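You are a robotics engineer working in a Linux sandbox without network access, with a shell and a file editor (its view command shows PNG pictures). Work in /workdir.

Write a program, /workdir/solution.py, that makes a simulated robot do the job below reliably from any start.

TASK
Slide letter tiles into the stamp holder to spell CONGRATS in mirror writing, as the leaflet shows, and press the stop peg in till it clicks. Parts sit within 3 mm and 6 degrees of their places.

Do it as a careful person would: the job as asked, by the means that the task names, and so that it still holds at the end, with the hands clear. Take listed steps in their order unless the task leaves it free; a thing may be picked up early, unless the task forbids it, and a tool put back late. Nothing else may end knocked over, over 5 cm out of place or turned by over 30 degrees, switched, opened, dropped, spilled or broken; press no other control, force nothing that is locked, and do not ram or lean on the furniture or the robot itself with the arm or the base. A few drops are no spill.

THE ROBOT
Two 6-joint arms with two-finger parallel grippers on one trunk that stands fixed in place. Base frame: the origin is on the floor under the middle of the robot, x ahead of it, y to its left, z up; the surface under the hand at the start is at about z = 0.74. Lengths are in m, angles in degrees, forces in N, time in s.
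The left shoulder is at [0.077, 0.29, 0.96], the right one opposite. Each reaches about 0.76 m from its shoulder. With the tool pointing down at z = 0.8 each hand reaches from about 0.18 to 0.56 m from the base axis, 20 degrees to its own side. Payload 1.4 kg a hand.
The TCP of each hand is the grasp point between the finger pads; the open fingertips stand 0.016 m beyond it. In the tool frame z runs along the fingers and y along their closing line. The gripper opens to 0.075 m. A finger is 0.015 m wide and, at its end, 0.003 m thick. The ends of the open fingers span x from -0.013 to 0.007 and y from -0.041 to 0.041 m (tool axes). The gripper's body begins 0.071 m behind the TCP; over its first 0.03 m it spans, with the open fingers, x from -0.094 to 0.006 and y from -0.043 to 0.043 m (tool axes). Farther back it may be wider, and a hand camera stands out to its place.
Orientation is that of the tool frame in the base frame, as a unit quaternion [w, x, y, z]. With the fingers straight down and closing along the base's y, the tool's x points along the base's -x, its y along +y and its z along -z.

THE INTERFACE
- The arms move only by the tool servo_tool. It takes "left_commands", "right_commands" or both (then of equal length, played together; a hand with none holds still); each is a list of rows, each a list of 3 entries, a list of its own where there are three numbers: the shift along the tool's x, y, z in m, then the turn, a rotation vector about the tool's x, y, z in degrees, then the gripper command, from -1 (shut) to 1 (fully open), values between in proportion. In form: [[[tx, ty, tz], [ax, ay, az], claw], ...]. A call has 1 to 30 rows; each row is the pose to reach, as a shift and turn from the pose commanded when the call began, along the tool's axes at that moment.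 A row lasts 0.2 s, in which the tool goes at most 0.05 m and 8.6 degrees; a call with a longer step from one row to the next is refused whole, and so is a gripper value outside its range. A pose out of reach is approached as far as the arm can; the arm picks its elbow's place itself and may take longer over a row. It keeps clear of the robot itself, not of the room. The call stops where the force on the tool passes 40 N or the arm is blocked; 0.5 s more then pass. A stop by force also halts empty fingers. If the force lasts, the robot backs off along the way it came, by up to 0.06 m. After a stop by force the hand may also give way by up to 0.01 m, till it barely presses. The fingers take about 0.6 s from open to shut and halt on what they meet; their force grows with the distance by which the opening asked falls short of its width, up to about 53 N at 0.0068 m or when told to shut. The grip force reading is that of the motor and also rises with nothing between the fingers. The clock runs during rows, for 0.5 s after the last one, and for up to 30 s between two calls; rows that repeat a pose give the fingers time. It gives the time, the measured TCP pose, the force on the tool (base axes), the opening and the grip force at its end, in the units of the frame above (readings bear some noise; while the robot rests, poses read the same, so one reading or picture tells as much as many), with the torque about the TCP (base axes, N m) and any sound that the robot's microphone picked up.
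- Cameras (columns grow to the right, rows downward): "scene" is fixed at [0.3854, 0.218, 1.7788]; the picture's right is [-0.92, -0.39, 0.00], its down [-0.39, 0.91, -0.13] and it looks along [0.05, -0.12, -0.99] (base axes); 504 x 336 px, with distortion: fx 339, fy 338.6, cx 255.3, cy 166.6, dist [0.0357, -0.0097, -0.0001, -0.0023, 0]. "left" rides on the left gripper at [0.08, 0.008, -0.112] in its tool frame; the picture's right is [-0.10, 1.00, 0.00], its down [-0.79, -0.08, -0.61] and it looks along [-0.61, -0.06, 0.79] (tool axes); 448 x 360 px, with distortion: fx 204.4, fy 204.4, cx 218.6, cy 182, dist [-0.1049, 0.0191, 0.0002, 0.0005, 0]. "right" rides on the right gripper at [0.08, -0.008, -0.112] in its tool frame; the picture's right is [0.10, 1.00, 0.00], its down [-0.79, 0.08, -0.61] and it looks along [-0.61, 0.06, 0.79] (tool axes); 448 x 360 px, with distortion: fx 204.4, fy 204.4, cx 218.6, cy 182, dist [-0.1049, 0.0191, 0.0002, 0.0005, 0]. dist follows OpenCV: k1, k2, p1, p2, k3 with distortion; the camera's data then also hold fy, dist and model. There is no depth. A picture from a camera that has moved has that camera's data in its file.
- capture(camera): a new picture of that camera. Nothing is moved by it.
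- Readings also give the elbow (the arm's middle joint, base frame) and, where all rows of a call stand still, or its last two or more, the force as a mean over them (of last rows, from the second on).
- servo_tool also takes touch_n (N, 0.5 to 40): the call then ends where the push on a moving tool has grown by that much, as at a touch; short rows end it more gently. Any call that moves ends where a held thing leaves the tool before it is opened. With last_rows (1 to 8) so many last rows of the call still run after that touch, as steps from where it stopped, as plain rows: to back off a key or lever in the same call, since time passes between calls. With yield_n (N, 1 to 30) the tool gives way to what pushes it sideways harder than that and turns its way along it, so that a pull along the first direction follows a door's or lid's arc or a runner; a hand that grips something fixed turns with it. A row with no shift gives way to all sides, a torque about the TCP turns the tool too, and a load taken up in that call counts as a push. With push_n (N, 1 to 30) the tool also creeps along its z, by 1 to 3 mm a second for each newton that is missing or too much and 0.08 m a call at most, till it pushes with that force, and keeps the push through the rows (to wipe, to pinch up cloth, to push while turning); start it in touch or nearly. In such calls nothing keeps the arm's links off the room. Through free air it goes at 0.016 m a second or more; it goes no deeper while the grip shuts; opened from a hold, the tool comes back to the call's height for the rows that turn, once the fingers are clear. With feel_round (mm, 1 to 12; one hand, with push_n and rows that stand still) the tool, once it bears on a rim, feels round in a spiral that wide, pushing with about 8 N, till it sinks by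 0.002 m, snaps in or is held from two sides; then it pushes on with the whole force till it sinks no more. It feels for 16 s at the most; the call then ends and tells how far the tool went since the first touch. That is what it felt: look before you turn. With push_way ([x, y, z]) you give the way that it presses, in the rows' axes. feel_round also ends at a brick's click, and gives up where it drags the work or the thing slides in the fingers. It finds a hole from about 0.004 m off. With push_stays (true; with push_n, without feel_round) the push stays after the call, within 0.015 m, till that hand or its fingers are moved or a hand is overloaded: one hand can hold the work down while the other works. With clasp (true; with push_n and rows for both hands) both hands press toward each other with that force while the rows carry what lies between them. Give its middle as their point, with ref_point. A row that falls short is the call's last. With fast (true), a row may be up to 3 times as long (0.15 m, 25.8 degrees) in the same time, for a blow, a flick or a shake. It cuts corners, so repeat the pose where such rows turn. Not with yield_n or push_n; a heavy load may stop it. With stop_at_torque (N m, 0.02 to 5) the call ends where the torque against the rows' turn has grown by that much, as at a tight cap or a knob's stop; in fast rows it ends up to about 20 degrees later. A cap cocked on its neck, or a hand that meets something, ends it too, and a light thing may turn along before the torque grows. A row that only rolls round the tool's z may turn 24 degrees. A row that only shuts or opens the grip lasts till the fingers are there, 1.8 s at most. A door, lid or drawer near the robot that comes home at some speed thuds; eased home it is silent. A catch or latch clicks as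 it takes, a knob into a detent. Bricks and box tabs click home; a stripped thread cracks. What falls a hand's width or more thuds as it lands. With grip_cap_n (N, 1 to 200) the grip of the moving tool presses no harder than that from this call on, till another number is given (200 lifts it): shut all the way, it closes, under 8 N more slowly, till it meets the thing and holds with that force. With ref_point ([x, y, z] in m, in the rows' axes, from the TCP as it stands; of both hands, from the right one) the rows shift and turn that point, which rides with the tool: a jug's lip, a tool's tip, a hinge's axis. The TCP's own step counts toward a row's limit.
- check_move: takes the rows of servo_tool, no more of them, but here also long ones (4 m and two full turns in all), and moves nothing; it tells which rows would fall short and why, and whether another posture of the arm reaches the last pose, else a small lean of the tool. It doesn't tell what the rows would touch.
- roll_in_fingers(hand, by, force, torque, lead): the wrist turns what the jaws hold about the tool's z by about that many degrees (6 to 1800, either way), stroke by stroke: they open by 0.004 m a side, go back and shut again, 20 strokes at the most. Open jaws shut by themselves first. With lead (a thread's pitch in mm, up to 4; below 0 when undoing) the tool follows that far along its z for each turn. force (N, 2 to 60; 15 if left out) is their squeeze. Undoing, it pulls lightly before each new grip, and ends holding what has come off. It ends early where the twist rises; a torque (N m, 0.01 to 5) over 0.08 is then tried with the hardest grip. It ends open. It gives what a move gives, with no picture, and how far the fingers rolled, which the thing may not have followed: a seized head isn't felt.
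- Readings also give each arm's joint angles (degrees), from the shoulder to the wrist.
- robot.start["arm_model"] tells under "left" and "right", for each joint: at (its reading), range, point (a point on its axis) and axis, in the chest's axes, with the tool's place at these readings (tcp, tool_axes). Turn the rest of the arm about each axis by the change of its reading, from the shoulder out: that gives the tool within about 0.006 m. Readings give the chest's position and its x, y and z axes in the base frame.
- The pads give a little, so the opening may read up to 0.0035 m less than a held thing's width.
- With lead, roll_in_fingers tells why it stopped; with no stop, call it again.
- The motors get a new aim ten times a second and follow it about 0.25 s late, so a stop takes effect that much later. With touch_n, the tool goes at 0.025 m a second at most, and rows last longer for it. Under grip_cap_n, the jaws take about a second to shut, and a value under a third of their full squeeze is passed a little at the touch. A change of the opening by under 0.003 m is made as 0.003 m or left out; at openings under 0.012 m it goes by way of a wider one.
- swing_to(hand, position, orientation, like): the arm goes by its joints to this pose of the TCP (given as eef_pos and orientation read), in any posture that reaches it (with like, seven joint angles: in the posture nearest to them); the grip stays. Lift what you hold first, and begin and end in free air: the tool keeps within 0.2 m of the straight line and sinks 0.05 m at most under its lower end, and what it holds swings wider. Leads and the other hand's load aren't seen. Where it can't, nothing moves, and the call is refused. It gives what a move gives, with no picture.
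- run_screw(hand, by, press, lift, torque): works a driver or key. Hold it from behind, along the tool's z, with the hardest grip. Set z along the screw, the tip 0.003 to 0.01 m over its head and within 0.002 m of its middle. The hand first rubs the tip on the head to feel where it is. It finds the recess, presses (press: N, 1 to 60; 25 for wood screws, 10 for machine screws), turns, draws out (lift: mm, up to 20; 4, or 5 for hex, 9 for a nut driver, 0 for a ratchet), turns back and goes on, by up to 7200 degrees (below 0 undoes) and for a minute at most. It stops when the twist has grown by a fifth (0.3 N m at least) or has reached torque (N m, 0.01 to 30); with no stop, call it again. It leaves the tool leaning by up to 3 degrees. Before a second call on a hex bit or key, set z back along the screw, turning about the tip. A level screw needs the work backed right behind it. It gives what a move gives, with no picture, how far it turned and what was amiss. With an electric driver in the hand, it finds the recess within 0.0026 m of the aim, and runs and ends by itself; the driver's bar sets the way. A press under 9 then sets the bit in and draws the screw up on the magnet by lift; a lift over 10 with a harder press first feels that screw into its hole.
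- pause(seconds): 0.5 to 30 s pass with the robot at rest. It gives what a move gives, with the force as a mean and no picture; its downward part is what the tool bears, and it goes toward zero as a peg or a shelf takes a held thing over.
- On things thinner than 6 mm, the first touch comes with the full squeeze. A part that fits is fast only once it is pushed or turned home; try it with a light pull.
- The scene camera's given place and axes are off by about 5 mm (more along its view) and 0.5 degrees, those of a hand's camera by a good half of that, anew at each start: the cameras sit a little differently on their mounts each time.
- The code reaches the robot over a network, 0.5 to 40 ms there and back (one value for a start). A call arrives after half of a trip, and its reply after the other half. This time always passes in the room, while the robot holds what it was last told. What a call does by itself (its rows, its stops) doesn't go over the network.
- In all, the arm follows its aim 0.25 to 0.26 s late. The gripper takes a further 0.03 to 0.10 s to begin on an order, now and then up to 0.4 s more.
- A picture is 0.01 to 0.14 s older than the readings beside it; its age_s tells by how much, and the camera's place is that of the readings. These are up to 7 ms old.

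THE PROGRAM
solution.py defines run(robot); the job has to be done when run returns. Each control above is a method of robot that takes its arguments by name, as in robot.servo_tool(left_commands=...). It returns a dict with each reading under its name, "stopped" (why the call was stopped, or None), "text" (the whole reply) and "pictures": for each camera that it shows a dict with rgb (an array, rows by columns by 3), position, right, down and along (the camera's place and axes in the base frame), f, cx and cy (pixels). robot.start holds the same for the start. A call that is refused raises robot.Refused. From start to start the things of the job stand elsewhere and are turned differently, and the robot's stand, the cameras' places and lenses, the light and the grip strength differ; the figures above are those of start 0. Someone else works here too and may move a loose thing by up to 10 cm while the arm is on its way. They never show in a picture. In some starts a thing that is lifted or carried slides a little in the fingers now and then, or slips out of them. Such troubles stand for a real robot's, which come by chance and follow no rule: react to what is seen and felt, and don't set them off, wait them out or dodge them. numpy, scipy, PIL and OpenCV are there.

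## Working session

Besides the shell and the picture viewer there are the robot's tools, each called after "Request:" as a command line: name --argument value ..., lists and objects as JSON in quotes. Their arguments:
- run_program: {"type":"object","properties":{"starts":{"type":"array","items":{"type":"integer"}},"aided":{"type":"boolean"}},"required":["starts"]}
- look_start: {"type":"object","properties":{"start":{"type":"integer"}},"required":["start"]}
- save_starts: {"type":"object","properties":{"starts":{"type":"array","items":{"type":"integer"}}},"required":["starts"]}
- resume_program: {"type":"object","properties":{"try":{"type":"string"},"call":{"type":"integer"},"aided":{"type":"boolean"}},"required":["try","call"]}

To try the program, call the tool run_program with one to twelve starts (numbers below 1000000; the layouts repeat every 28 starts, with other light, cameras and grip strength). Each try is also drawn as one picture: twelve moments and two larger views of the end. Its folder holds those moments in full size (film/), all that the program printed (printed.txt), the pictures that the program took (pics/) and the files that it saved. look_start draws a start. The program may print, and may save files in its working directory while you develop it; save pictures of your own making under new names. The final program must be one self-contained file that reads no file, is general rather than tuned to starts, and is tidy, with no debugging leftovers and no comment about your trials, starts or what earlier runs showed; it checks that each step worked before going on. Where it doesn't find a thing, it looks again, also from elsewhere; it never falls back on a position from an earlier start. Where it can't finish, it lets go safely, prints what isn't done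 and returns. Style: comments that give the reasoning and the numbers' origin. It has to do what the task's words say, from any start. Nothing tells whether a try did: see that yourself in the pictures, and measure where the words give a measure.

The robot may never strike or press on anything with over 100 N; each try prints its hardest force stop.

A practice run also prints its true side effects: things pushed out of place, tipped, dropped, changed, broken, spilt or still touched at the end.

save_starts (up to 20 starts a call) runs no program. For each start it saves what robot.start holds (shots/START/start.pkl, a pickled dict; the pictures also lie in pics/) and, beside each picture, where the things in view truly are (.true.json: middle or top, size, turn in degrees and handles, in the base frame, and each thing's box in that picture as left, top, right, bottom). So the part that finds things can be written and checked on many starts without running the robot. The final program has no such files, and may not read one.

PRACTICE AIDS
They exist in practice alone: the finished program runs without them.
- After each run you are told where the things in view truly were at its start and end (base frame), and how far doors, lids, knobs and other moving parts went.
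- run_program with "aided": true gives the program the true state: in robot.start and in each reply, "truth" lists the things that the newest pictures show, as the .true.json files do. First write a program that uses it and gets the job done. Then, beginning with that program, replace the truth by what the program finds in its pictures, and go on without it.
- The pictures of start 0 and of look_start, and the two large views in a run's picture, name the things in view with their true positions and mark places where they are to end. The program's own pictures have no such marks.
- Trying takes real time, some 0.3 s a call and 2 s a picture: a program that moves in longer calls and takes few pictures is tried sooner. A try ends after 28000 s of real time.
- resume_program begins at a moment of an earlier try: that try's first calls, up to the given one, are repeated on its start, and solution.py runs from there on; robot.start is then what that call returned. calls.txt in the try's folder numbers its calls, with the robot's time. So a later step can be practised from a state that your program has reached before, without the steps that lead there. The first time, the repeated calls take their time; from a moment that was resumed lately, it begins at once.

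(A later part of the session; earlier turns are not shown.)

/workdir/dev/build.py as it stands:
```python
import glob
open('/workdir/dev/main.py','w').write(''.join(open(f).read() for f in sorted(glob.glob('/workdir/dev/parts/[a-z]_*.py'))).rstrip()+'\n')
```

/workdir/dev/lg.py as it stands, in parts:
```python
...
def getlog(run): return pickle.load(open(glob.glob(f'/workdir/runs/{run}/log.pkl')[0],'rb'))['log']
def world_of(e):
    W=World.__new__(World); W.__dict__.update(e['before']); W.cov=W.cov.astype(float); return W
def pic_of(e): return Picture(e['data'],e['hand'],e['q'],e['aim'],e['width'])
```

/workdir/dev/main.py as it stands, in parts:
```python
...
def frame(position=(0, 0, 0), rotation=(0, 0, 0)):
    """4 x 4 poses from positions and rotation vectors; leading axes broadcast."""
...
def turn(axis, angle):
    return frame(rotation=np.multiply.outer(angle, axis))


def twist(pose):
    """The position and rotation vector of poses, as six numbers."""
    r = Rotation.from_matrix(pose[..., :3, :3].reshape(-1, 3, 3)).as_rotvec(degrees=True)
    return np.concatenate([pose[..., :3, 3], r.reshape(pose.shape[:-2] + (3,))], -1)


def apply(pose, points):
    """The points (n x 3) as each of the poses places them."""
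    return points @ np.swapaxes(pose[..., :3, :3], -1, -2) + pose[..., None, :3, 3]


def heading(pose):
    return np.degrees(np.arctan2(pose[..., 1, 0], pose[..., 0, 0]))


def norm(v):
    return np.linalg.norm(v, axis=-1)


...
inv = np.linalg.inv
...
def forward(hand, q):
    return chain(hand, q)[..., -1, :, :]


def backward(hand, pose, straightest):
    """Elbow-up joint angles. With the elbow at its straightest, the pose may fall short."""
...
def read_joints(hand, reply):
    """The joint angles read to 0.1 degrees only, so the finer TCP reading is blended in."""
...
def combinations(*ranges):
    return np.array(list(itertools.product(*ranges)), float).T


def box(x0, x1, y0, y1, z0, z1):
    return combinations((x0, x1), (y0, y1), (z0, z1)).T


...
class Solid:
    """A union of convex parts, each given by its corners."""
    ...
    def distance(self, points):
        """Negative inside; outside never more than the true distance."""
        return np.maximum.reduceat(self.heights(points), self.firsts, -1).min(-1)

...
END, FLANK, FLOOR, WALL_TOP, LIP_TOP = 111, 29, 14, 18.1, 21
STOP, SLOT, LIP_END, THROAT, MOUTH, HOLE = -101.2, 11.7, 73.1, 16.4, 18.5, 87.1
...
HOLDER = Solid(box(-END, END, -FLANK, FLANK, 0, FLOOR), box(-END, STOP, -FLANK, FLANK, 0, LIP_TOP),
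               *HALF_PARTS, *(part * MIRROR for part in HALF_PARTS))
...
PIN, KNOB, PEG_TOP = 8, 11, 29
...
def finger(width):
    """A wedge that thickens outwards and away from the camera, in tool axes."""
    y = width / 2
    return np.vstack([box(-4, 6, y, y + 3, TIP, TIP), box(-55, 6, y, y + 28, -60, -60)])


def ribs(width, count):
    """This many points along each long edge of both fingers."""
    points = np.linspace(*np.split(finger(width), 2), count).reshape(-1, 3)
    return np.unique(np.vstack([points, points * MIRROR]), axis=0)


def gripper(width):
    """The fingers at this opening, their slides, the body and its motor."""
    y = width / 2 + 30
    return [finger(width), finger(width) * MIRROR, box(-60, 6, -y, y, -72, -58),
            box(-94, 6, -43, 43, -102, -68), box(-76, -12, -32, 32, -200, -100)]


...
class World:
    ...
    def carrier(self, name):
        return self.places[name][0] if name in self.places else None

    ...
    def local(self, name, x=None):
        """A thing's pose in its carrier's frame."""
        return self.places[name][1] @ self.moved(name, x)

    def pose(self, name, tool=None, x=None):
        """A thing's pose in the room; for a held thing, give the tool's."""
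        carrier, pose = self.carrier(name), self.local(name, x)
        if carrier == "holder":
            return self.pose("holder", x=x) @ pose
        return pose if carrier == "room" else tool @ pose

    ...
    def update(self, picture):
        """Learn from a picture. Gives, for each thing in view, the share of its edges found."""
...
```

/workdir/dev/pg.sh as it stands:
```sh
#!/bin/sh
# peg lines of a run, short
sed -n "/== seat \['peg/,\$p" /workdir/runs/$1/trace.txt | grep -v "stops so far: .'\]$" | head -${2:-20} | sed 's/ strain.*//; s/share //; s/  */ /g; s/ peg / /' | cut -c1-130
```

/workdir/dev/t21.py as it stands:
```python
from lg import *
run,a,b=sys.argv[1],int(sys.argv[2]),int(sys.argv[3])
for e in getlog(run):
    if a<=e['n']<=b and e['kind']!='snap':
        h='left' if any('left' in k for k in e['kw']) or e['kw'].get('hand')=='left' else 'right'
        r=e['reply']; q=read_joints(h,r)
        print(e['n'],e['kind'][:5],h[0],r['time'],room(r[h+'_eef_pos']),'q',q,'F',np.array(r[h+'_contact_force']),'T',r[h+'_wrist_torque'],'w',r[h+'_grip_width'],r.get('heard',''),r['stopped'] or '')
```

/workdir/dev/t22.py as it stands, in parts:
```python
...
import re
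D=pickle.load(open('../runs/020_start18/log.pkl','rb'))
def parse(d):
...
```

```bash
cd /workdir/dev; python t21.py 019_start1 365 383 | cut -c1-190; echo; python t21.py 018_start16 515 526 | cut -c1-190; echo; python t21.py 021_start1 543 571 | cut -c1-190; echo; python t21.py 022_start8 556 596 | cut -c1-190; cat lg.py
```

```text
366 servo r 575.6 [ 314.3 -136.7   44.6] q [34.4 45.8 92.7 59.3  0.6 -9.8] F [0.9 1.5 3.5] T [0.01, 0.06, 0.01] w 0.0211  
368 servo r 577.1 [ 313.7 -135.8   43.5] q [34.6 46.  92.7 59.1  0.4 -9.9] F [0.6 0.5 6.7] T [-0.03, 0.0, 0.0] w 0.0211  
369 servo r 578.5 [ 313.7 -135.4   42.8] q [34.6 46.1 92.7 58.9  0.3 -9.8] F [1.  0.1 8.6] T [-0.03, -0.02, -0.02] w 0.0211  
370 servo r 579.8 [ 313.6 -135.1   41.7] q [34.6 46.2 92.7 58.7  0.3 -9.8] F [ 2.9  0.  11. ] T [0.01, -0.05, 0.02] w 0.0211  
371 servo r 581.2 [ 313.9 -134.8   40.5] q [34.6 46.3 92.8 58.5  0.2 -9.9] F [ 4.4 -0.2 13.8] T [0.02, -0.08, 0.03] w 0.0211  
372 servo r 582.5 [ 313.9 -134.8   39.8] q [34.6 46.4 92.8 58.4  0.2 -9.9] F [ 1.5  0.1 18.2] T [0.12, -0.21, -0.03] w 0.0211  
373 servo r 583.9 [ 313.8 -134.8   39.6] q [34.6 46.5 92.7 58.4  0.2 -9.9] F [ 3.6  0.4 20.1] T [0.23, -0.21, -0.03] w 0.0211  
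374 servo r 585.2 [ 313.8 -134.7   39.3] q [ 34.6  46.7  92.5  58.6   0.2 -10. ] F [ 2.8  0.  23.4] T [0.32, -0.3, -0.03] w 0.0211  
375 servo r 586.6 [ 313.8 -134.8   38.9] q [ 34.6  46.9  92.3  58.8   0.2 -10.1] F [ 2.9  0.1 24.5] T [0.45, -0.33, 0.03] w 0.0211  
376 servo r 587.9 [ 313.3 -135.1   38.5] q [ 34.6  47.2  92.1  59.1   0.1 -10.4] F [ 3.3 -0.5 26.2] T [0.61, -0.45, 0.0] w 0.0211  
377 servo r 589.3 [ 312.2 -135.9   38.2] q [ 34.6  47.6  91.8  59.7  -0.  -10.7] F [ 3.5  1.4 28.5] T [0.46, -0.43, 0.04] w 0.0211  
378 servo r 590.6 [ 311.7 -136.3   36.5] q [ 34.6  48.3  91.2  60.1  -0.1 -11.1] F [ 5.   0.9 31.2] T [0.41, -0.33, -0.04] w 0.0211  
379 servo r 592.0 [ 314.4 -136.    42.3] q [ 34.5  47.6  90.7  60.9   0.2 -11.2] F [2.1 1.6 2.9] T [0.08, -0.07, 0.06] w 0.0211  
381 servo r 593.7 [ 314.8 -135.7   41.9] q [ 34.6  47.6  90.8  60.8   0.3 -11.2] F [ 0.1 -0.3  0.5] T [-0.04, 0.01, 0.01] w 0.0381  
382 servo r 595.0 [ 316.9 -135.1   71.2] q [ 34.5  44.4  88.9  65.7   0.4 -11.2] F [-0.5 -0.2 -2.6] T [0.04, -0.06, -0.02] w 0.0381  

516 servo r 739.9 [465.1 -50.9  53. ] q [ 32.4  51.8  72.   43.9  -2.9 -20. ] F [-3.1 -2.1  2. ] T [0.01, 0.07, 0.04] w 0.0204  
518 servo r 741.4 [465.2 -51.4  50.3] q [ 32.3  52.1  72.   43.7  -3.1 -19.9] F [1.7 0.9 7.6] T [-0.03, 0.06, 0.02] w 0.0204  
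519 servo r 742.7 [464.9 -51.5  48.6] q [ 32.3  52.2  72.2  43.4  -3.1 -19.9] F [ 0.8  1.9 12.8] T [-0.01, 0.06, -0.01] w 0.0204  
520 servo r 744.0 [464.7 -51.2  47.6] q [ 32.3  52.3  72.2  43.3  -3.2 -19.9] F [ 1.3 -0.3 14.3] T [-0.02, 0.09, -0.01] w 0.0204  
521 servo r 745.4 [464.3 -51.1  45.5] q [ 32.3  52.5  72.4  43.   -3.2 -19.9] F [ 0.3  0.3 17.3] T [-0.02, 0.06, -0.01] w 0.0204  
522 servo r 746.7 [463.8 -50.5  44. ] q [ 32.4  52.6  72.5  42.8  -3.2 -19.9] F [ 0.6  0.8 19.9] T [-0.05, 0.03, 0.0] w 0.0204  
523 servo r 748.1 [463.5 -51.1  39.1] q [ 32.3  53.1  72.9  42.   -3.3 -19.9] F [-1.5 -0.8 22.2] T [0.01, 0.13, -0.04] w 0.0204 snap 
524 servo r 749.4 [464.8 -50.6  45.4] q [ 32.4  52.3  72.9  42.3  -3.  -19.9] F [-1.2 -1.   2.3] T [0.04, 0.03, 0.02] w 0.0204  
526 servo r 750.7 [464.8 -50.7  45.4] q [ 32.4  52.3  72.9  42.3  -3.  -19.9] F [-1.4 -0.6 -0.7] T [0.0, 0.0, -0.01] w 0.0384  

544 servo r 744.6 [ 312.8 -136.2   43.9] q [ 34.2  35.4 106.9  44.   -0.5 -10.7] F [-0.4 -1.   6.6] T [0.04, 0.0, 0.01] w 0.0209  
545 servo r 746.0 [ 312.9 -136.1   43.4] q [ 34.2  35.4 106.9  43.8  -0.5 -10.7] F [1.3 0.  7.7] T [0.0, 0.01, -0.01] w 0.0209  
546 servo r 747.3 [ 312.7 -136.    41.9] q [ 34.2  35.7 107.   43.6  -0.6 -10.7] F [ 2.2  0.1 11.9] T [0.06, -0.06, 0.0] w 0.0209  
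547 servo r 748.6 [ 312.7 -136.1   41.5] q [ 34.2  35.7 107.   43.5  -0.6 -10.7] F [ 1.8  0.  13.5] T [0.03, -0.09, -0.01] w 0.0209  
548 servo r 750.4 [ 312.9 -136.9   42.8] q [ 34.1  35.6 106.9  43.9  -0.4 -10.7] F [-0.2 -0.6  1.2] T [0.01, -0.02, 0.0] w 0.0209  
549 pause r 751.4 [ 312.9 -136.9   42.8] q [ 34.1  35.6 106.9  43.9  -0.4 -10.7] F [-0.6  0.5  1.6] T [0.0, -0.02, 0.01] w 0.0209  
551 servo r 752.8 [ 312.7 -136.5   42.8] q [ 34.2  35.6 106.9  43.9  -0.4 -10.7] F [ 0.  -0.6  0.1] T [-0.03, -0.01, 0.02] w 0.0379  
552 servo r 754.1 [ 314.3 -136.    71.7] q [ 34.2  31.8 105.2  48.9  -0.4 -10.7] F [ 0.7  0.1 -2. ] T [0.05, -0.05, 0.02] w 0.0379  
553 pause r 755.2 [ 313.9 -136.2   72. ] q [ 34.2  31.7 105.2  49.   -0.4 -10.7] F [-0.2 -0.6 -2.2] T [0.01, -0.03, 0.02] w 0.0379  
555 servo r 761.4 [ 312.6 -137.6   87.3] q [ 24.2  19.5 118.7  42.1  -1.4  66.1] F [0.5 1.4 0.1] T [-0.02, 0.05, 0.04] w 0.0539  
556 pause r 762.5 [ 312.7 -137.5   87.3] q [ 24.2  19.5 118.7  42.1  -1.4  66.2] F [ 1.4  0.9 -1.9] T [-0.07, 0.04, 0.06] w 0.0539  
558 servo r 764.1 [ 312.8 -137.5   87.3] q [ 24.2  19.4 118.8  42.1  -1.4  66.4] F [ 0.8  1.2 -0.4] T [-0.06, 0.02, 0.01] w 0.0  
559 servo r 766.0 [ 313.7 -136.9   60.1] q [ 24.2  22.7 121.6  35.2  -1.6  67. ] F [-0.3  0.6  1. ] T [-0.05, 0.04, 0.04] w 0.0  
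560 pause r 767.0 [ 313.6 -137.    60. ] q [ 24.1  22.7 121.7  35.2  -1.6  67. ] F [0.2 0.4 1.9] T [-0.05, 0.02, 0.04] w 0.0  
562 servo r 768.7 [ 312.8 -136.9   56.5] q [ 24.2  23.1 122.2  34.2  -1.6  66.9] F [ 0.6 -0.9  8.2] T [-0.07, -0.01, 0.0] w 0.0  
563 servo r 770.0 [ 312.7 -137.4   56.1] q [ 24.3  23.1 122.2  34.2  -1.3  67. ] F [ 0.7 -0.1  9.2] T [0.0, -0.03, -0.01] w 0.0  
564 servo r 771.4 [ 312.7 -137.8   55.8] q [ 24.2  23.2 122.2  34.2  -1.3  67. ] F [ 0.1 -0.2 13.3] T [-0.01, -0.04, -0.04] w 0.0  
565 servo r 772.7 [ 312.1 -138.    55.4] q [ 24.3  23.2 122.3  34.2  -1.2  67. ] F [ 0.8  0.5 14.3] T [0.02, -0.06, 0.0] w 0.0  
566 servo r 774.0 [ 310.1 -139.5   53.6] q [ 24.4  23.2 122.7  34.   -0.9  67. ] F [ 0.7  1.2 17.5] T [0.0, -0.01, 0.02] w 0.0  
567 servo r 775.4 [ 309.9 -140.1   52.5] q [ 24.3  23.4 122.7  34.   -0.8  67. ] F [ 0.8  1.2 18.9] T [0.0, -0.03, 0.02] w 0.0  
568 servo r 776.8 [ 309.8 -140.    52.1] q [ 24.4  23.5 122.7  33.9  -0.8  67. ] F [-0.5  0.  23.1] T [-0.04, -0.01, 0.02] w 0.0  
569 servo r 778.1 [ 311.5 -138.5   50.2] q [ 24.4  23.9 122.8  33.1  -1.   67. ] F [ 0.   1.7 22.2] T [-0.02, 0.04, 0.04] w 0.0 snap 
570 servo r 779.9 [ 313.9 -136.7   52.6] q [ 24.2  23.6 122.5  33.   -1.5  67. ] F [-0.2 -0.3  3.9] T [-0.01, -0.06, 0.0] w 0.0  
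571 servo r 781.4 [ 314.4 -136.7   88.8] q [ 24.1  18.4 119.7  40.8  -1.6  67. ] F [-0.1  0.2 -2.3] T [0.02, -0.02, -0.01] w 0.0  

557 servo l 976.9 [350.3  57.2  46.2] q [-37.6  44.6  88.3  48.4   1.1 -15.8] F [-4.   1.8  4. ] T [-0.08, -0.04, 0.05] w 0.0211  
558 pause r 977.9 [ 300.5 -343.7  385.8] q [-10.  -15.   84.9  79.8   0.3  -0.5] F [-0.7  0.4 -1. ] T [-0.04, -0.02, 0.04] w 0.0541  
560 servo l 979.5 [349.5  57.8  45. ] q [-37.6  44.7  88.4  48.3   1.1 -15.7] F [0.6 0.3 7.3] T [0.03, 0.01, 0.02] w 0.0211  
561 servo l 980.8 [349.7  58.2  44.3] q [-37.6  44.8  88.4  48.3   1.  -15.7] F [ 0.3 -0.7 10.9] T [-0.02, -0.02, -0.01] w 0.0211  
562 servo l 982.1 [349.9  58.7  43.8] q [-37.5  44.8  88.5  48.1   1.  -15.7] F [ 1.9 -0.8 12.9] T [0.0, -0.01, -0.01] w 0.0211  
563 servo l 983.5 [349.6  58.1  42.4] q [-37.6  45.   88.5  48.    1.  -15.7] F [ 1.3 -1.  16.2] T [-0.05, 0.0, 0.02] w 0.0211  
564 servo l 985.2 [350.   57.5  44. ] q [-37.6  44.8  88.5  48.    1.2 -15.7] F [ 0.6 -0.4  1.9] T [0.0, 0.01, -0.03] w 0.0211  
565 pause r 986.2 [ 300.5 -343.7  385.8] q [-10.  -15.   84.9  79.8   0.3  -0.5] F [ 0.1 -0.1 -0.6] T [0.01, 0.02, 0.04] w 0.0541  
567 servo l 987.6 [350.   57.4  44. ] q [-37.6  44.8  88.5  48.    1.2 -15.7] F [ 1.3 -0.7  0. ] T [0.01, 0.03, 0.01] w 0.038  
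568 servo l 989.5 [350.   58.2  72.3] q [-37.4  41.7  86.8  52.7   1.3 -15.7] F [-0.5  1.4 -2. ] T [-0.04, -0.04, 0.02] w 0.038  
569 pause r 990.5 [ 300.5 -343.7  385.8] q [-10.  -15.   84.9  79.8   0.3  -0.5] F [-0.3 -0.9  0.4] T [-0.01, -0.02, 0.01] w 0.0541  
571 servo l 1000.0 [300.4 342.  384.6] q [  9.9 -15.2  85.3  79.6  -0.    0. ] F [-0.2 -1.2 -1. ] T [-0.01, -0.04, -0.01] w 0.038  
572 servo l 1000.9 [300.4 342.  384.6] q [  9.9 -15.2  85.3  79.6  -0.    0. ] F [ 0.3 -1.4 -1. ] T [0.04, -0.02, 0.0] w 0.038  
573 swing l 1001.6 [300.5 342.1 384.7] q [  9.9 -15.2  85.3  79.6  -0.    0. ] F [-0.4  0.3 -1.9] T [-0.01, -0.05, -0.01] w 0.038  
574 servo r 1008.2 [348.9  39.4  97.7] q [ 40.2  39.8  86.4  46.1 -10.9  72.2] F [-4.3 -3.4  0.7] T [-0.03, -0.11, 0.05] w 0.0541  
575 servo r 1009.9 [351.1  50.6  91.9] q [ 41.   42.6  83.   47.2 -11.1  73.9] F [-2.5 -1.2 -0.7] T [-0.05, -0.02, 0.03] w 0.0541  
576 pause r 1010.9 [351.2  50.7  91.9] q [ 41.   42.6  82.9  47.2 -11.1  73.9] F [-2.8 -2.2 -0.4] T [-0.02, -0.02, 0.0] w 0.0541  
578 servo r 1012.6 [351.2  50.8  92.1] q [ 41.   42.6  82.9  47.2 -11.1  73.9] F [-1.  -0.5 -0.8] T [-0.01, -0.03, 0.0] w 0.0  
579 servo r 1015.3 [349.1  59.9  61.5] q [ 41.9  46.6  83.4  42.8 -11.5  75.3] F [-2.6 -3.5  1.1] T [-0.07, 0.0, 0.05] w 0.0  
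580 pause r 1016.3 [349.   60.   61.5] q [ 41.9  46.6  83.4  42.8 -11.5  75.3] F [-1.4 -2.4  0.9] T [-0.06, -0.05, 0.04] w 0.0  
582 servo r 1018.0 [347.3  63.1  62.2] q [ 42.2  46.6  83.4  42.5 -12.   75. ] F [-3.3 -2.9  1.5] T [-0.04, 0.0, -0.03] w 0.0  
583 pause r 1019.1 [347.2  63.2  62.3] q [ 42.2  46.7  83.3  42.5 -12.   74.9] F [-3.2 -3.1  1.4] T [-0.06, 0.0, -0.05] w 0.0  
585 servo r 1021.2 [350.8  61.2  57.6] q [ 41.9  47.1  83.5  41.7 -11.5  75.1] F [-0.6 -0.9  3.5] T [0.0, 0.02, 0.04] w 0.0  
586 servo r 1022.5 [350.6  60.8  56. ] q [ 42.   47.3  83.5  41.7 -11.2  75. ] F [-0.2  0.3  7.5] T [0.0, 0.03, 0.01] w 0.0  
587 servo r 1023.9 [352.7  61.4  54.8] q [ 41.9  47.3  83.7  40.8 -11.1  75. ] F [0.7 1.5 9.4] T [0.01, 0.01, -0.01] w 0.0  
588 servo r 1025.2 [353.6  61.9  53.6] q [ 41.9  47.5  83.7  40.5 -10.8  74.9] F [ 0.2 -1.  12.6] T [-0.04, -0.02, -0.01] w 0.0  
589 servo r 1026.5 [354.   61.6  52.8] q [ 41.9  47.5  83.8  40.4 -10.8  74.9] F [-1.4  0.3 14.6] T [-0.01, -0.02, 0.02] w 0.0  
590 servo r 1027.8 [353.8  61.7  52.2] q [ 41.9  47.6  83.9  40.1 -10.8  74.9] F [ 0.2  2.3 20.2] T [-0.03, -0.06, -0.06] w 0.0  
591 servo r 1029.2 [352.8  60.2  50.1] q [ 41.9  47.7  84.2  40.  -10.7  74.9] F [ 0.1  1.9 20.9] T [-0.02, -0.04, -0.06] w 0.0  
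592 servo r 1030.5 [352.6  60.3  49.1] q [ 41.9  47.7  84.3  39.9 -10.7  74.9] F [ 0.2  2.3 24.4] T [-0.06, -0.06, -0.06] w 0.0  
593 servo r 1031.8 [351.5  59.6  46.4] q [ 41.9  48.1  84.3  39.9 -10.7  74.9] F [-0.9  1.5 25.3] T [-0.05, -0.08, -0.05] w 0.0  
594 servo r 1033.1 [351.   58.9  43.6] q [ 42.   48.5  84.3  39.8 -10.6  74.8] F [-1.7  1.  27.9] T [0.05, -0.03, -0.05] w 0.0  
595 servo r 1034.8 [355.6  65.7  54.6] q [ 42.   47.4  83.9  39.2 -11.3  75. ] F [-0.9 -1.4  5.2] T [-0.03, -0.05, -0.02] w 0.0  stopped in row 4 (right hand): the arm was blocked (hand on s
596 pause r 1035.8 [355.1  66.6  55. ] q [ 42.   47.4  83.9  39.2 -11.5  75. ] F [-1.7 -0.9  3.9] T [-0.01, -0.06, -0.02] w 0.0  
from data import *
np.set_printoptions(precision=1)
def getlog(run): return pickle.load(open(glob.glob(f'/workdir/runs/{run}/log.pkl')[0],'rb'))['log']
def world_of(e):
    W=World.__new__(World); W.__dict__.update(e['before']); W.cov=W.cov.astype(float); return W
def pic_of(e): return Picture(e['data'],e['hand'],e['q'],e['aim'],e['width'])
```

```bash
cd /workdir/dev; cat data.py | head -20; cat > t32.py <<'E'
from lg import *
for run in sys.argv[1:]:
    L=[e for e in getlog(run) if e['kind']=='snap' and e['name']=='peg' and e['where'] in('seat','lock')]
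    for e in L[1:8]:
        W=world_of(e)
        if W.carrier('peg')!=e['hand']: continue
        tool=W.tool(e['hand'],e['q'],e['aim']); H=W.pose('holder'); t=inv(H)@tool
        hold=inv(W.local('peg')); peg=t@W.local('peg')
        seat=frame((HOLE,0,FLOOR-PIN),heading(peg)*Z)@hold
        hand=Solid(*gripper(21)); C=W.local('C')
        pts=np.vstack([np.linspace(a,b,12) for a,b in itertools.combinations(box(-11,11,-11,11,0,21.75),2)])
        gap=hand.distance(apply(inv(seat)@C,pts)).min()
        hgap=HOLDER.distance(apply(seat,ribs(21,30))).min()
        yaw=heading(t@turn(Y,180)); tilt=np.degrees(np.arcsin((t@turn(Y,180))[2,0]))
        print(run,e['n'],'tool yaw in holder %.0f tilt %.0f'%(yaw,tilt),'gap C %.1f holder %.1f'%(gap,hgap),'tip over underside %.1f'%(apply(hold,finger(21))[:,2].min()-PIN),'q',e['q'])
        break
E
python t32.py 018_start16 018_start2 019_start9 019_start1 019_start22 021_start1 022_start7 022_start8 022_start12 022_start18 022_start21 022_start22
```

```text
import sys,pickle,glob,time; sys.path.insert(0,'/workdir/dev')
import build
from main import *
np.set_printoptions(suppress=True,precision=2,linewidth=200)
def truths(tr):
    T={}
    for t in tr:
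        n=t['name']; n=n[7].upper() if 'tile' in n else {'stamp holder':'holder','teal stop peg':'peg'}.get(n)
        if n: T[n]=frame([t['centre'][0]*1e3,t['centre'][1]*1e3,round(t['foot_top_z'][0]*1e3-740)],t['yaw']*Z)
    return T
def survey(run):
    log=pickle.load(open(f'/workdir/runs/{run}/log.pkl','rb')); T={}
    if isinstance(log,dict): log=log['log']
    else: log=[dict(hand=e['arm'],q=read_joints(e['arm'],e['last']),aim=e['qc'],reply=e['last'],pic=e['r']['pictures'][e['cam']],truth=e['r']['truth'],width=e['last'][e['arm']+'_grip_width']*1e3) for e in log if e['kind']=='cap' and e['cam']==e['arm']]
    for e in log: T={**T,**truths(e['truth'])}; e['T']=T
    for e in log: e['T']={**T,**e['T']}; e['P']=Picture(e['pic'],e['hand'],e['q'],e['aim'],e['width'])
    return log
RUNS=[r.split('/')[-1] for r in sorted(glob.glob('/workdir/runs/01[23]_*'))]
def told(p): return frame(room(p['position']),Rotation.from_matrix(np.array([p['right'],p['down'],p['along']]).T).as_rotvec(degrees=True))
018_start16 513 tool yaw in holder -180 tilt 9 gap C 3.3 holder 5.5 tip over underside 9.6 q [ 32.2  51.1  71.6  44.6  -3.1 -19.8]
018_start2 398 tool yaw in holder 180 tilt 6 gap C 3.4 holder 5.4 tip over underside 9.5 q [ 57.8  41.   91.   42.1  -4.6 -48.4]
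019_start9 412 tool yaw in holder -180 tilt 1 gap C 0.1 holder 3.5 tip over underside 7.0 q [35.7 44.6 87.  49.4  0.7 -3.9]
019_start1 365 tool yaw in holder 180 tilt -18 gap C -0.6 holder 5.6 tip over underside 9.7 q [ 34.6  45.3  91.8  61.    0.4 -10.1]
019_start22 527 tool yaw in holder -0 tilt 29 gap C 2.8 holder 3.5 tip over underside 7.4 q [-10.1  52.8  70.3  39.4 -24.  -57.8]
021_start1 537 tool yaw in holder 180 tilt -8 gap C 0.3 holder 5.6 tip over underside 9.7 q [ 34.2  35.3 105.5  47.   -0.3 -11. ]
022_start7 797 tool yaw in holder -1 tilt 34 gap C 4.0 holder 5.1 tip over underside 9.2 q [-20.4  69.3  42.1  32.5   7.1  10. ]
022_start8 549 tool yaw in holder 180 tilt -1 gap C -0.5 holder 3.3 tip over underside 7.5 q [-37.7  43.9  88.5  49.7   1.5 -15.7]
022_start12 515 tool yaw in holder 150 tilt -24 gap C -3.6 holder 5.0 tip over underside 8.5 q [ 40.1  51.2  84.   69.1 -14.9  34.8]
022_start18 813 tool yaw in holder 180 tilt -5 gap C -0.6 holder 3.6 tip over underside 7.8 q [ 46.7  55.7  66.8  59.6   0.5 -13.8]
022_start21 821 tool yaw in holder 180 tilt 10 gap C 3.3 holder 4.1 tip over underside 8.5 q [52.8 44.3 85.5 40.9  1.6 19.1]
022_start22 812 tool yaw in holder -0 tilt 29 gap C 2.7 holder 3.5 tip over underside 7.4 q [-10.8  53.7  70.5  35.3 -21.6 -52.3]
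```

```bash
cd /workdir/dev; cat show.py; sh pg.sh 022_start22 60 | tail -36 | cut -c1-140; python show.py 022_start22 809 812 829 847 862 901
```

```text
from lg import *
import cv2
# usage: show.py run n1 n2 ...   draws the sought edges of the named thing (green: found, red: missed)
def panel(e,sc=5,half=45,name=None):
    W=world_of(e); P=pic_of(e); sh=W.update(P); name=name or e['name']
    poses=W.in_camera(P,W.x); rgb=np.asarray(e['data']['rgb'],np.uint8)[...,::-1]
    c=P.project(apply(poses[name],np.array([[0,0,10.]])))[0] if name in poses else P.size/2
    M=np.array([[-sc,0,sc*(half+c[0])],[0,-sc,sc*(half+c[1])]],float)
    raw=cv2.warpAffine(rgb,M,(2*half*sc,2*half*sc),flags=cv2.INTER_CUBIC); im=raw.copy()
    def dot(p,col,r=2):
        for u in p: cv2.circle(im,tuple(np.round(M@[*u,1]).astype(int)),r,col,-1)
    for n in poses:
        for kind,pts,sp in W.outline(P,n,poses): dot(P.project(apply(poses[n],pts)),(0,0,255) if n==name else (0,128,255),3 if n==name else 2)
        m,s=W.trace(P,n,poses,0)
        if s: dot(m[2],(0,255,0))
    cv2.putText(im,f"{e['n']} {e['where']} {name} {sh.get(name,-1):.2f}",(4,16),0,0.55,(0,255,255),1)
    return np.vstack([raw,im])
if __name__=='__main__':
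    ims=[]
    for a in sys.argv[1:]:
        if '_' in a: L={e['n']:e for e in getlog(a) if e['kind']=='snap'}
        else: ims.append(panel(L[int(a)]))
    cv2.imwrite('/workdir/dev/m.png',np.hstack(ims))
 904 seat l w20.6 1.00 h 1.00 est [88.2 -0.8 12.3 -0. -1.9 -0.2] true [87.8 0.4] z11 yaw-78 tilt8 F [-6.9 2.6 0.9]
 call 908 servo_tool ['heard: snap']
 911 seat l w20.6 0.00 h 0.97 est [88.4 0.2 7. 0. -2.1 -0. ] true [88.5 1.1] z6 yaw-77 tilt6 F [-3.1 0.6 0.3]
!! trouble is not where it should be
== recover [] at call 911
 917 recover l w20.6 0.00 h 0.09 est [85.8 10.7 17.6 2.6 -0.5 0.5] true [87.7 -0.1] z15 yaw-81 tilt8 F [ 1.7 0.2 -6.1]
== seat ['peg'] at call 917
 call 919 pause ['heard: pop']
 920 seat l w20.6 0.86 h 0.19 est [87. 9.1 19.1 2.4 2.9 0.3] true [89.1 -0.1] z15 yaw-81 tilt9 F [ 0.8 -0.6 -0.2]
!! trouble holder is not where it should be
== recover [] at call 920
 925 recover l w20.6 0.95 h 0.21 est [83.9 10.1 46.9 2.7 3.8 0.3] true [87. 2.] z42 yaw-81 tilt10 F [ 0.9 -0.5 0. ]
== survey [] at call 925
 wall 16.3 [70.7 70.7 0. ] 661.2251551948485 second 6.9 holder [59.4 67.7 78.6] missing set()
== seat ['peg'] at call 983
 990 seat l w20.6 0.91 h 0.96 est [92.4 0.7 41.1 -0.4 0.2 -0.1] true [93.4 1.2] z40 yaw-78 tilt5 F [0.5 0.8 0.7]
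 993 seat l w20.6 0.91 h 1.00 est [94.2 0.4 20. -0.4 -1.1 0.4] true [94.1 0.5] z19 yaw-78 tilt5 F [0.6 1.2 1.2]
1003 seat l w20.6 0.89 h 0.97 est [85.8 3.6 14.8 1.1 -0.5 -3.3] true [86.4 4.2] z13 yaw-81 tilt6 F [ 4.1 -0.2 -1.4]
1008 seat l w20.6 0.85 h 1.00 est [86.8 -0.2 19.7 -0.4 -1.7 -0.8] true [87. 0.6] z18 yaw-79 tilt6 F [ 3.7 -1.2 -1.5]
1014 seat l w20.6 0.90 h 0.94 est [87. 0.5 20.2 -1.2 -0.9 -0.2] true [87. 2.] z19 yaw-78 tilt7 F [ 4.7 -1.3 -1.1]
1025 seat l w20.6 0.83 h 0.94 est [88.8 -0.2 14.2 -0.1 -0.6 -0.5] true [89.8 0.6] z12 yaw-78 tilt8 F [-7.7 2. 1.4]
1032 seat l w20.6 0.86 h 0.97 est [88.4 -0.1 7.7 -0.1 0.2 -0.3] true [88.4 0.6] z6 yaw-78 tilt8 F [-3.2 0.4 0.3]
1036 let_go l w37.7 0.95 h 0.91 est [87.1 0. 8.9 0. 0. -0. ] true [88.4 0.6] z6 yaw-78 tilt8 F [-1.7 -0.3 -2. ]
== lock ['peg'] at call 1036
1039 alight l w53.5 0.85 h 0.94 est [87.3 0.1 8.4 0. 0. -0. ] true [88.4 0.6] z6 yaw-78 tilt8 F [-6.1 -0.8 -0.8]
1043 alight l w0.0 0.76 h 0.90 est [87.4 0.1 8.4 0. 0. -0. ] true [88.4 0.6] z6 yaw-78 tilt8 F [-6.4 0.5 0.8]
1048 alight l w0.0 0.78 h 0.97 est [87.5 0.1 8.4 0. 0. 0. ] true [88.4 0.6] z6 yaw-78 tilt8 F [ 7.1 -2.4 -0.2]
 call 1054 servo_tool ['heard: snap']
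1059 lock l w53.8 1.00 h 0.96 est [87.5 0.1 6.7 0. 0. 0. ] true [87.7 -0.1] z6 yaw-78 tilt2 F [ 1.2 0.4 -1.8]
== draw [] at call 1059
1062 clasp l holder w74.6 0.94 h 0.94 est [0. 0. 0. 0. 0. 0.] true [0. 0.] z0 yaw0 tilt0 F [ 1.6 -0.5 -0.1]
1065 clasp l holder w74.6 0.85 h 0.85 est [-0. -0. 0. 0. 0. 0.] true [0. 0.] z0 yaw0 tilt0 F [0.9 0.6 1.4]
1071 clasp l holder w74.6 0.92 h 0.92 est [ 0. 0. 0. 0. 0. -0.] true [0. 0.] z0 yaw0 tilt0 F [0.3 0. 0.9]
1074 clasp l holder w74.6 0.92 h 0.92 est [ 0. -0. 0. 0. 0. 0.] true [0. 0.] z0 yaw0 tilt0 F [-4.8 0.4 0.6]
 call 1086 servo_tool ['stops so far: 1', 'stopped in row 3 (left hand): the arm was blocked; the commanded pose is now the measur
!! trouble stopped in row 3 (left hand): the arm was blocked; the commanded pose is now the measured one
```

View /workdir/dev/m.png

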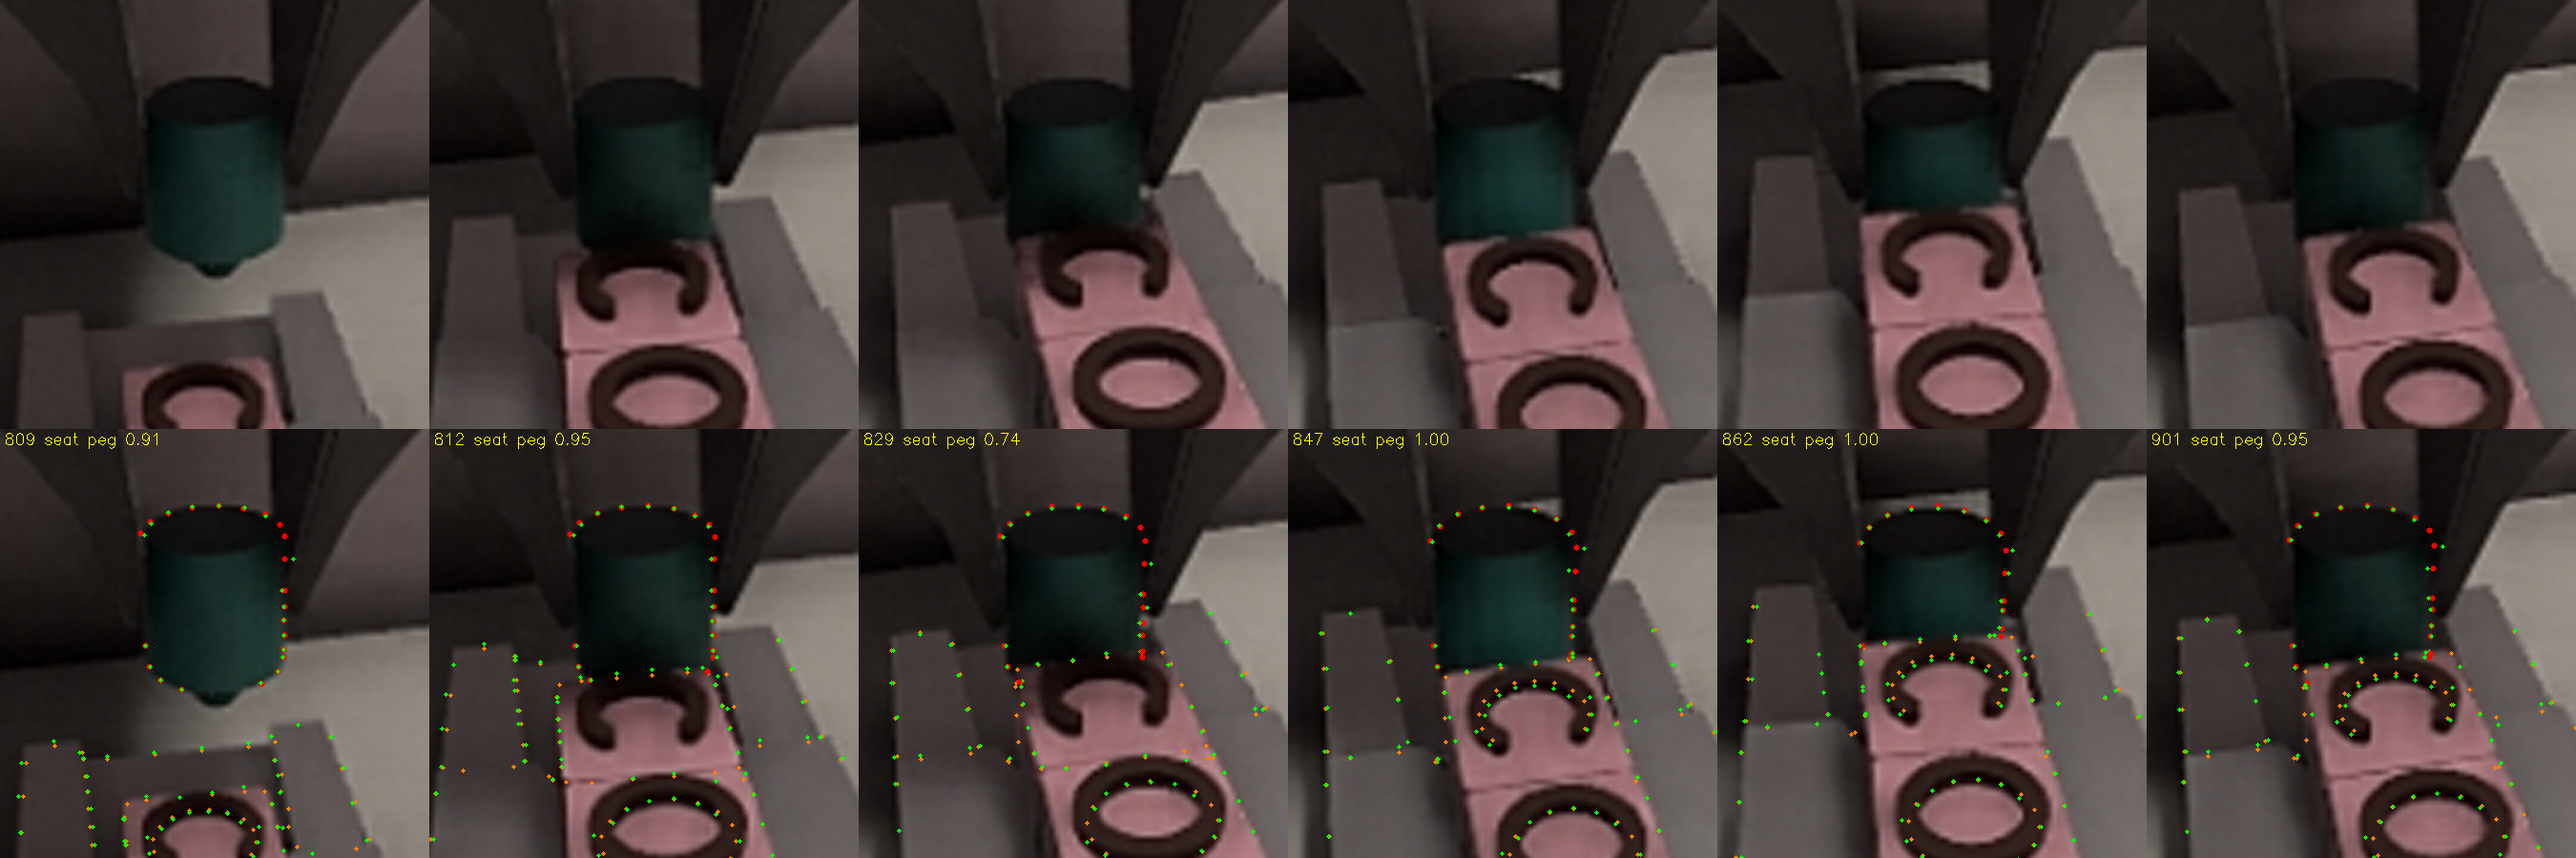

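```bash
cd /workdir/dev; cat > t33.py <<'E'
from lg import *
for run in sys.argv[1:]:
    L=[e for e in getlog(run) if e['kind']=='snap' and e['name']=='peg' and e['where'] in('take','seat','lock','recover')]
    L0=None
    for e in L[:18]:
        W=world_of(e)
        if W.carrier('peg')!=e['hand']: continue
        W.update(pic_of(e))
        loc=W.local('peg'); L0=loc if L0 is None else L0
        tool=W.tool(e['hand'],e['q'],e['aim'])
        up=(tool@L0)[:3,2]
        print(run,e['n'],'inhand change',twist(inv(L0)@loc),'tilt if rigid %.1f'%np.degrees(np.arccos(up[2])),'true',e['T']['peg'][2], 'swell %.2f'%W.x[W.slot[e['hand'],'swell']][1])
E
python t33.py 022_start22 022_start7
```

```text
022_start22 805 inhand change [ 0. -0. -0. -0. -0.  0.] tilt if rigid 0.5 true 1 swell -0.15
022_start22 809 inhand change [ 0.2 -0.   0.   0.  -0.9  0. ] tilt if rigid 0.6 true 1 swell -0.12
022_start22 812 inhand change [ 0.4 -0.   0.1 -0.  -1.5  0. ] tilt if rigid 0.8 true 1 swell -0.21
022_start22 820 inhand change [ 0.8 -0.   0.1  0.  -2.8  0. ] tilt if rigid 1.4 true 2 swell -0.28
022_start22 826 inhand change [ 1.1  0.   0.1  0.1 -4.   0. ] tilt if rigid 2.9 true 3 swell -0.34
022_start22 829 inhand change [ 1.2  0.   0.1  0.1 -4.6  0. ] tilt if rigid 3.4 true 4 swell -0.35
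022_start22 832 inhand change [ 1.7  0.   0.2  0.1 -6.3  0. ] tilt if rigid 4.7 true 5 swell -0.28
022_start22 839 inhand change [ 2.1  0.1  0.1  0.1 -8.2  0.1] tilt if rigid 4.7 true 5 swell -0.25
022_start22 842 inhand change [  2.5   0.1   0.1   0.2 -10.1   0.1] tilt if rigid 8.3 true 9 swell -0.27
022_start22 847 inhand change [ 2.3  0.   0.1  0.1 -9.4  0.1] tilt if rigid 10.0 true 11 swell -0.20
022_start22 851 inhand change [ 2.1  0.  -0.   0.1 -8.6  0.1] tilt if rigid 9.1 true 10 swell -0.20
022_start22 854 inhand change [ 2.2  0.   0.1  0.1 -8.5  0.1] tilt if rigid 9.1 true 10 swell -0.29
022_start22 859 inhand change [ 2.5  0.   0.1  0.1 -9.7  0.1] tilt if rigid 9.2 true 10 swell -0.27
022_start22 862 inhand change [  2.8   0.    0.1   0.2 -10.8   0.1] tilt if rigid 9.4 true 10 swell -0.26
022_start22 869 inhand change [  3.1   0.1   0.1   0.2 -11.9   0.1] tilt if rigid 9.3 true 10 swell -0.18
022_start22 874 inhand change [ 1.3  0.1  0.   0.2 -5.1  0. ] tilt if rigid 9.9 true 10 swell -0.25
022_start22 877 inhand change [ 1.3  0.1  0.   0.2 -5.4  0. ] tilt if rigid 5.5 true 6 swell -0.25
022_start22 880 inhand change [ 1.3  0.1  0.1  0.2 -4.9  0. ] tilt if rigid 6.1 true 7 swell -0.31
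022_start7 790 inhand change [-0.  0.  0.  0. -0.  0.] tilt if rigid 0.2 true 1 swell -0.22
022_start7 794 inhand change [ 0.3 -0.   0.   0.1 -1.1  0. ] tilt if rigid 0.2 true 1 swell -0.21
022_start7 797 inhand change [ 0.4 -0.   0.   0.1 -1.5  0. ] tilt if rigid 0.5 true 1 swell -0.27
022_start7 804 inhand change [ 0.7  0.   0.   0.2 -2.6  0. ] tilt if rigid 2.1 true 3 swell -0.33
022_start7 807 inhand change [ 0.9  0.  -0.1  0.2 -4.   0.1] tilt if rigid 1.5 true 2 swell -0.30
022_start7 810 inhand change [ 1.2  0.  -0.1  0.3 -5.   0.1] tilt if rigid 3.3 true 4 swell -0.31
022_start7 820 inhand change [ 1.5  0.   0.1  0.3 -5.8  0.1] tilt if rigid 3.4 true 4 swell -0.28
022_start7 830 inhand change [ 1.2  0.   0.1  0.3 -4.7  0.1] tilt if rigid 3.5 true 7 swell -0.27
022_start7 841 inhand change [ 1.1  0.   0.1  0.4 -4.3  0.1] tilt if rigid 3.0 true 7 swell -0.25
022_start7 852 inhand change [ 1.2  0.  -0.   0.4 -4.7  0.1] tilt if rigid 4.1 true 7 swell -0.23
022_start7 856 inhand change [ 1.3  0.1 -0.   0.4 -5.3  0.1] tilt if rigid 3.4 true 7 swell -0.21
022_start7 866 inhand change [ 1.1  0.   0.   0.4 -4.5  0.1] tilt if rigid 3.2 true 11 swell -0.19
022_start7 876 inhand change [ 0.9  0.   0.   0.4 -3.5  0.1] tilt if rigid 3.6 true 11 swell -0.17
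022_start7 886 inhand change [ 0.7  0.   0.1  0.5 -2.5  0.1] tilt if rigid 3.5 true 10 swell -0.18
022_start7 896 inhand change [ 0.6  0.1  0.   0.6 -2.4  0.1] tilt if rigid 1.9 true 9 swell -0.20
022_start7 901 inhand change [-0.2  0.1  0.2  0.6  1.4  0. ] tilt if rigid 1.1 true 8 swell -0.18
022_start7 904 inhand change [-0.4  0.1  0.3  0.6  1.8 -0. ] tilt if rigid 1.1 true 6 swell -0.15
022_start7 907 inhand change [-0.3  0.1  0.2  0.6  1.4 -0. ] tilt if rigid 1.5 true 6 swell -0.21
```

```bash
cd /workdir/dev; grep -h "blocked" ../runs/0[12]*/trace.txt | grep "call" | wc -l; grep "blocked" ../runs/0[12]*/trace.txt | grep " call" | sed 's/..\/runs\///; s/trace.txt://; s/servo_tool.*stopped in//; s/; the commanded.*//' | cut -c1-150; cat > t34.py <<'E'
from lg import *
# commanded minus measured, by dead reckoning from the last snap
run,a,b=sys.argv[1],int(sys.argv[2]),int(sys.argv[3])
aim={}
for e in getlog(run):
    if e['kind']=='snap': aim[e['hand']]=forward(e['hand'],e['aim']); continue
    if e['kind']!='servo_tool': continue
    h='left' if 'left_commands' in e['kw'] else 'right'
    if h not in aim: continue
    row=e['kw'][h+'_commands'][-1]; aim[h]=aim[h]@frame(np.array(row[0])*1e3,row[1])
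    r=e['reply']; q=read_joints(h,r)
    if a<=e['n']<=b:
        d=twist(inv(forward(h,q))@aim[h]); print(e['n'],'lead mm %.1f deg %.1f'%(norm(d[:3]),norm(d[3:])),'joints',backward(h,aim[h],0)-q,'F',np.array(r[h+'_contact_force']),(r['stopped'] or '')[:50])
E
python t34.py 022_start8 590 595;python t34.py 019_start1 375 379; python t34.py 022_start22 1076 1087;  python t34.py 022_start22 1049 1055
```

```text
10
015_start12/  call 42  row 5 (right hand): the arm was blocked (hand on the robot's body)
015_start2/  call 79  row 5 (right hand): the arm was blocked
017_start22/  call 177  row 5 (left hand): the arm was blocked
021_start7/  call 2830  row 10 (left hand): the arm was blocked
022_start18/  call 978  row 3 (left hand): the arm was blocked (hand on something outside)
022_start22/  call 1086  row 3 (left hand): the arm was blocked
022_start7/  call 1091  row 4 (left hand): the arm was blocked (hand on something outside)
022_start8/  call 595  row 4 (right hand): the arm was blocked (hand on something outside)
022_start8/  call 643  row 4 (left hand): the arm was blocked (hand on something outside)
022_start8/  call 701  row 4 (right hand): the arm was blocked (hand on something outside)
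590 lead mm 92.0 deg 14.9 joints [-0.2  6.5  3.5  2.7  7.8 -1.2] F [ 0.2  2.3 20.2] 
591 lead mm 102.0 deg 16.6 joints [-0.2  7.4  3.7  3.   9.  -1.4] F [ 0.1  1.9 20.9] 
592 lead mm 113.8 deg 18.7 joints [-0.2  8.2  4.2  3.4 10.3 -1.7] F [ 0.2  2.3 24.4] 
593 lead mm 123.5 deg 20.5 joints [-0.2  8.8  4.7  3.5 11.6 -1.8] F [-0.9  1.5 25.3] 
594 lead mm 133.2 deg 22.2 joints [-0.3  9.4  5.2  3.7 12.8 -1.8] F [-1.7  1.  27.9] 
595 lead mm 158.7 deg 26.3 joints [-0.3 11.4  6.1  4.5 14.8 -2.1] F [-0.9 -1.4  5.2] stopped in row 4 (right hand): the arm was blocked
375 lead mm 53.0 deg 3.6 joints [ 0.4  6.4  2.7 -7.3 -3.1  0. ] F [ 2.9  0.1 24.5] 
376 lead mm 57.6 deg 3.7 joints [ 0.4  7.   2.9 -8.1 -3.3  0.2] F [ 3.3 -0.5 26.2] 
377 lead mm 62.2 deg 3.7 joints [ 0.5  7.4  3.2 -9.2 -3.6  0.2] F [ 3.5  1.4 28.5] 
378 lead mm 65.7 deg 3.8 joints [  0.5   7.7   3.5 -10.   -3.8   0.2] F [ 5.   0.9 31.2] 
379 lead mm 4.6 deg 0.3 joints [ 0.1  0.4  0.4 -0.8 -0.3  0.1] F [2.1 1.6 2.9] 
1076 lead mm 20.1 deg 3.5 joints [ 0.1  1.7 -1.8 -3.4 -0.6  1.1] F [-10.7   2.6   2.9] 
1077 lead mm 37.5 deg 7.8 joints [ 0.   1.9 -2.3 -7.6 -0.4  2.7] F [-14.    1.4   4.6] 
1078 lead mm 49.3 deg 10.4 joints [ -0.1   2.   -2.3 -10.3  -0.6   1.6] F [-13.5   2.9   4.5] 
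1079 lead mm 64.2 deg 13.7 joints [ -0.2   2.3  -2.9 -13.4  -0.6   1.8] F [-17.8   4.3   6.4] 
1080 lead mm 75.8 deg 16.6 joints [ -0.3   2.2  -2.7 -16.2  -0.8   0.7] F [-18.2   5.    7.6] 
1081 lead mm 85.2 deg 18.9 joints [ -0.4   2.2  -2.7 -18.3  -1.   -0.9] F [-17.    4.2  10.4] 
1082 lead mm 92.6 deg 21.1 joints [ -0.4   2.1  -2.5 -20.   -1.2  -2.6] F [-18.7   6.9   8. ] 
1083 lead mm 100.2 deg 23.2 joints [ -0.5   2.1  -2.3 -21.8  -1.3  -4. ] F [-16.8   6.2   8.5] 
1084 lead mm 105.9 deg 24.9 joints [ -0.5   1.9  -2.2 -23.1  -1.4  -5.1] F [-17.2   6.5   8.2] 
1085 lead mm 106.6 deg 25.4 joints [ -0.5   1.6  -1.8 -23.4  -1.4  -5.7] F [-11.3   5.5  11.7] 
1086 lead mm 110.9 deg 26.7 joints [ -0.6   1.5  -1.6 -24.4  -1.4  -6.8] F [-0.7 -0.1  0.8] stopped in row 3 (left hand): the arm was blocked;
1049 lead mm 12.4 deg 1.0 joints [-0.   1.8 -0.8 -0.4  0.5 -0.6] F [-8.3  1.4  0.9] 
1050 lead mm 44.8 deg 5.9 joints [-0.   3.6  1.6  0.6  1.6 -0.5] F [-0.7 -1.  10.2] 
1051 lead mm 57.7 deg 7.7 joints [-0.1  4.5  2.2  0.7  2.1 -0.7] F [ 0.9 -0.3 12.6] 
1052 lead mm 70.2 deg 9.4 joints [-0.   5.4  2.8  0.8  2.7 -1. ] F [ 2.4 -0.9 15. ] 
1053 lead mm 82.5 deg 11.1 joints [-0.1  6.4  3.2  0.9  3.1 -1.3] F [-2.7  0.3 16.8] 
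1054 lead mm 94.3 deg 12.7 joints [-0.1  7.3  3.7  1.1  3.7 -1. ] F [-2.7 -0.2 20.2] 
1055 lead mm 5.4 deg 0.4 joints [ 0.   0.6 -0.  -0.3  0.3 -0.1] F [-5.   0.9  3. ] 
```

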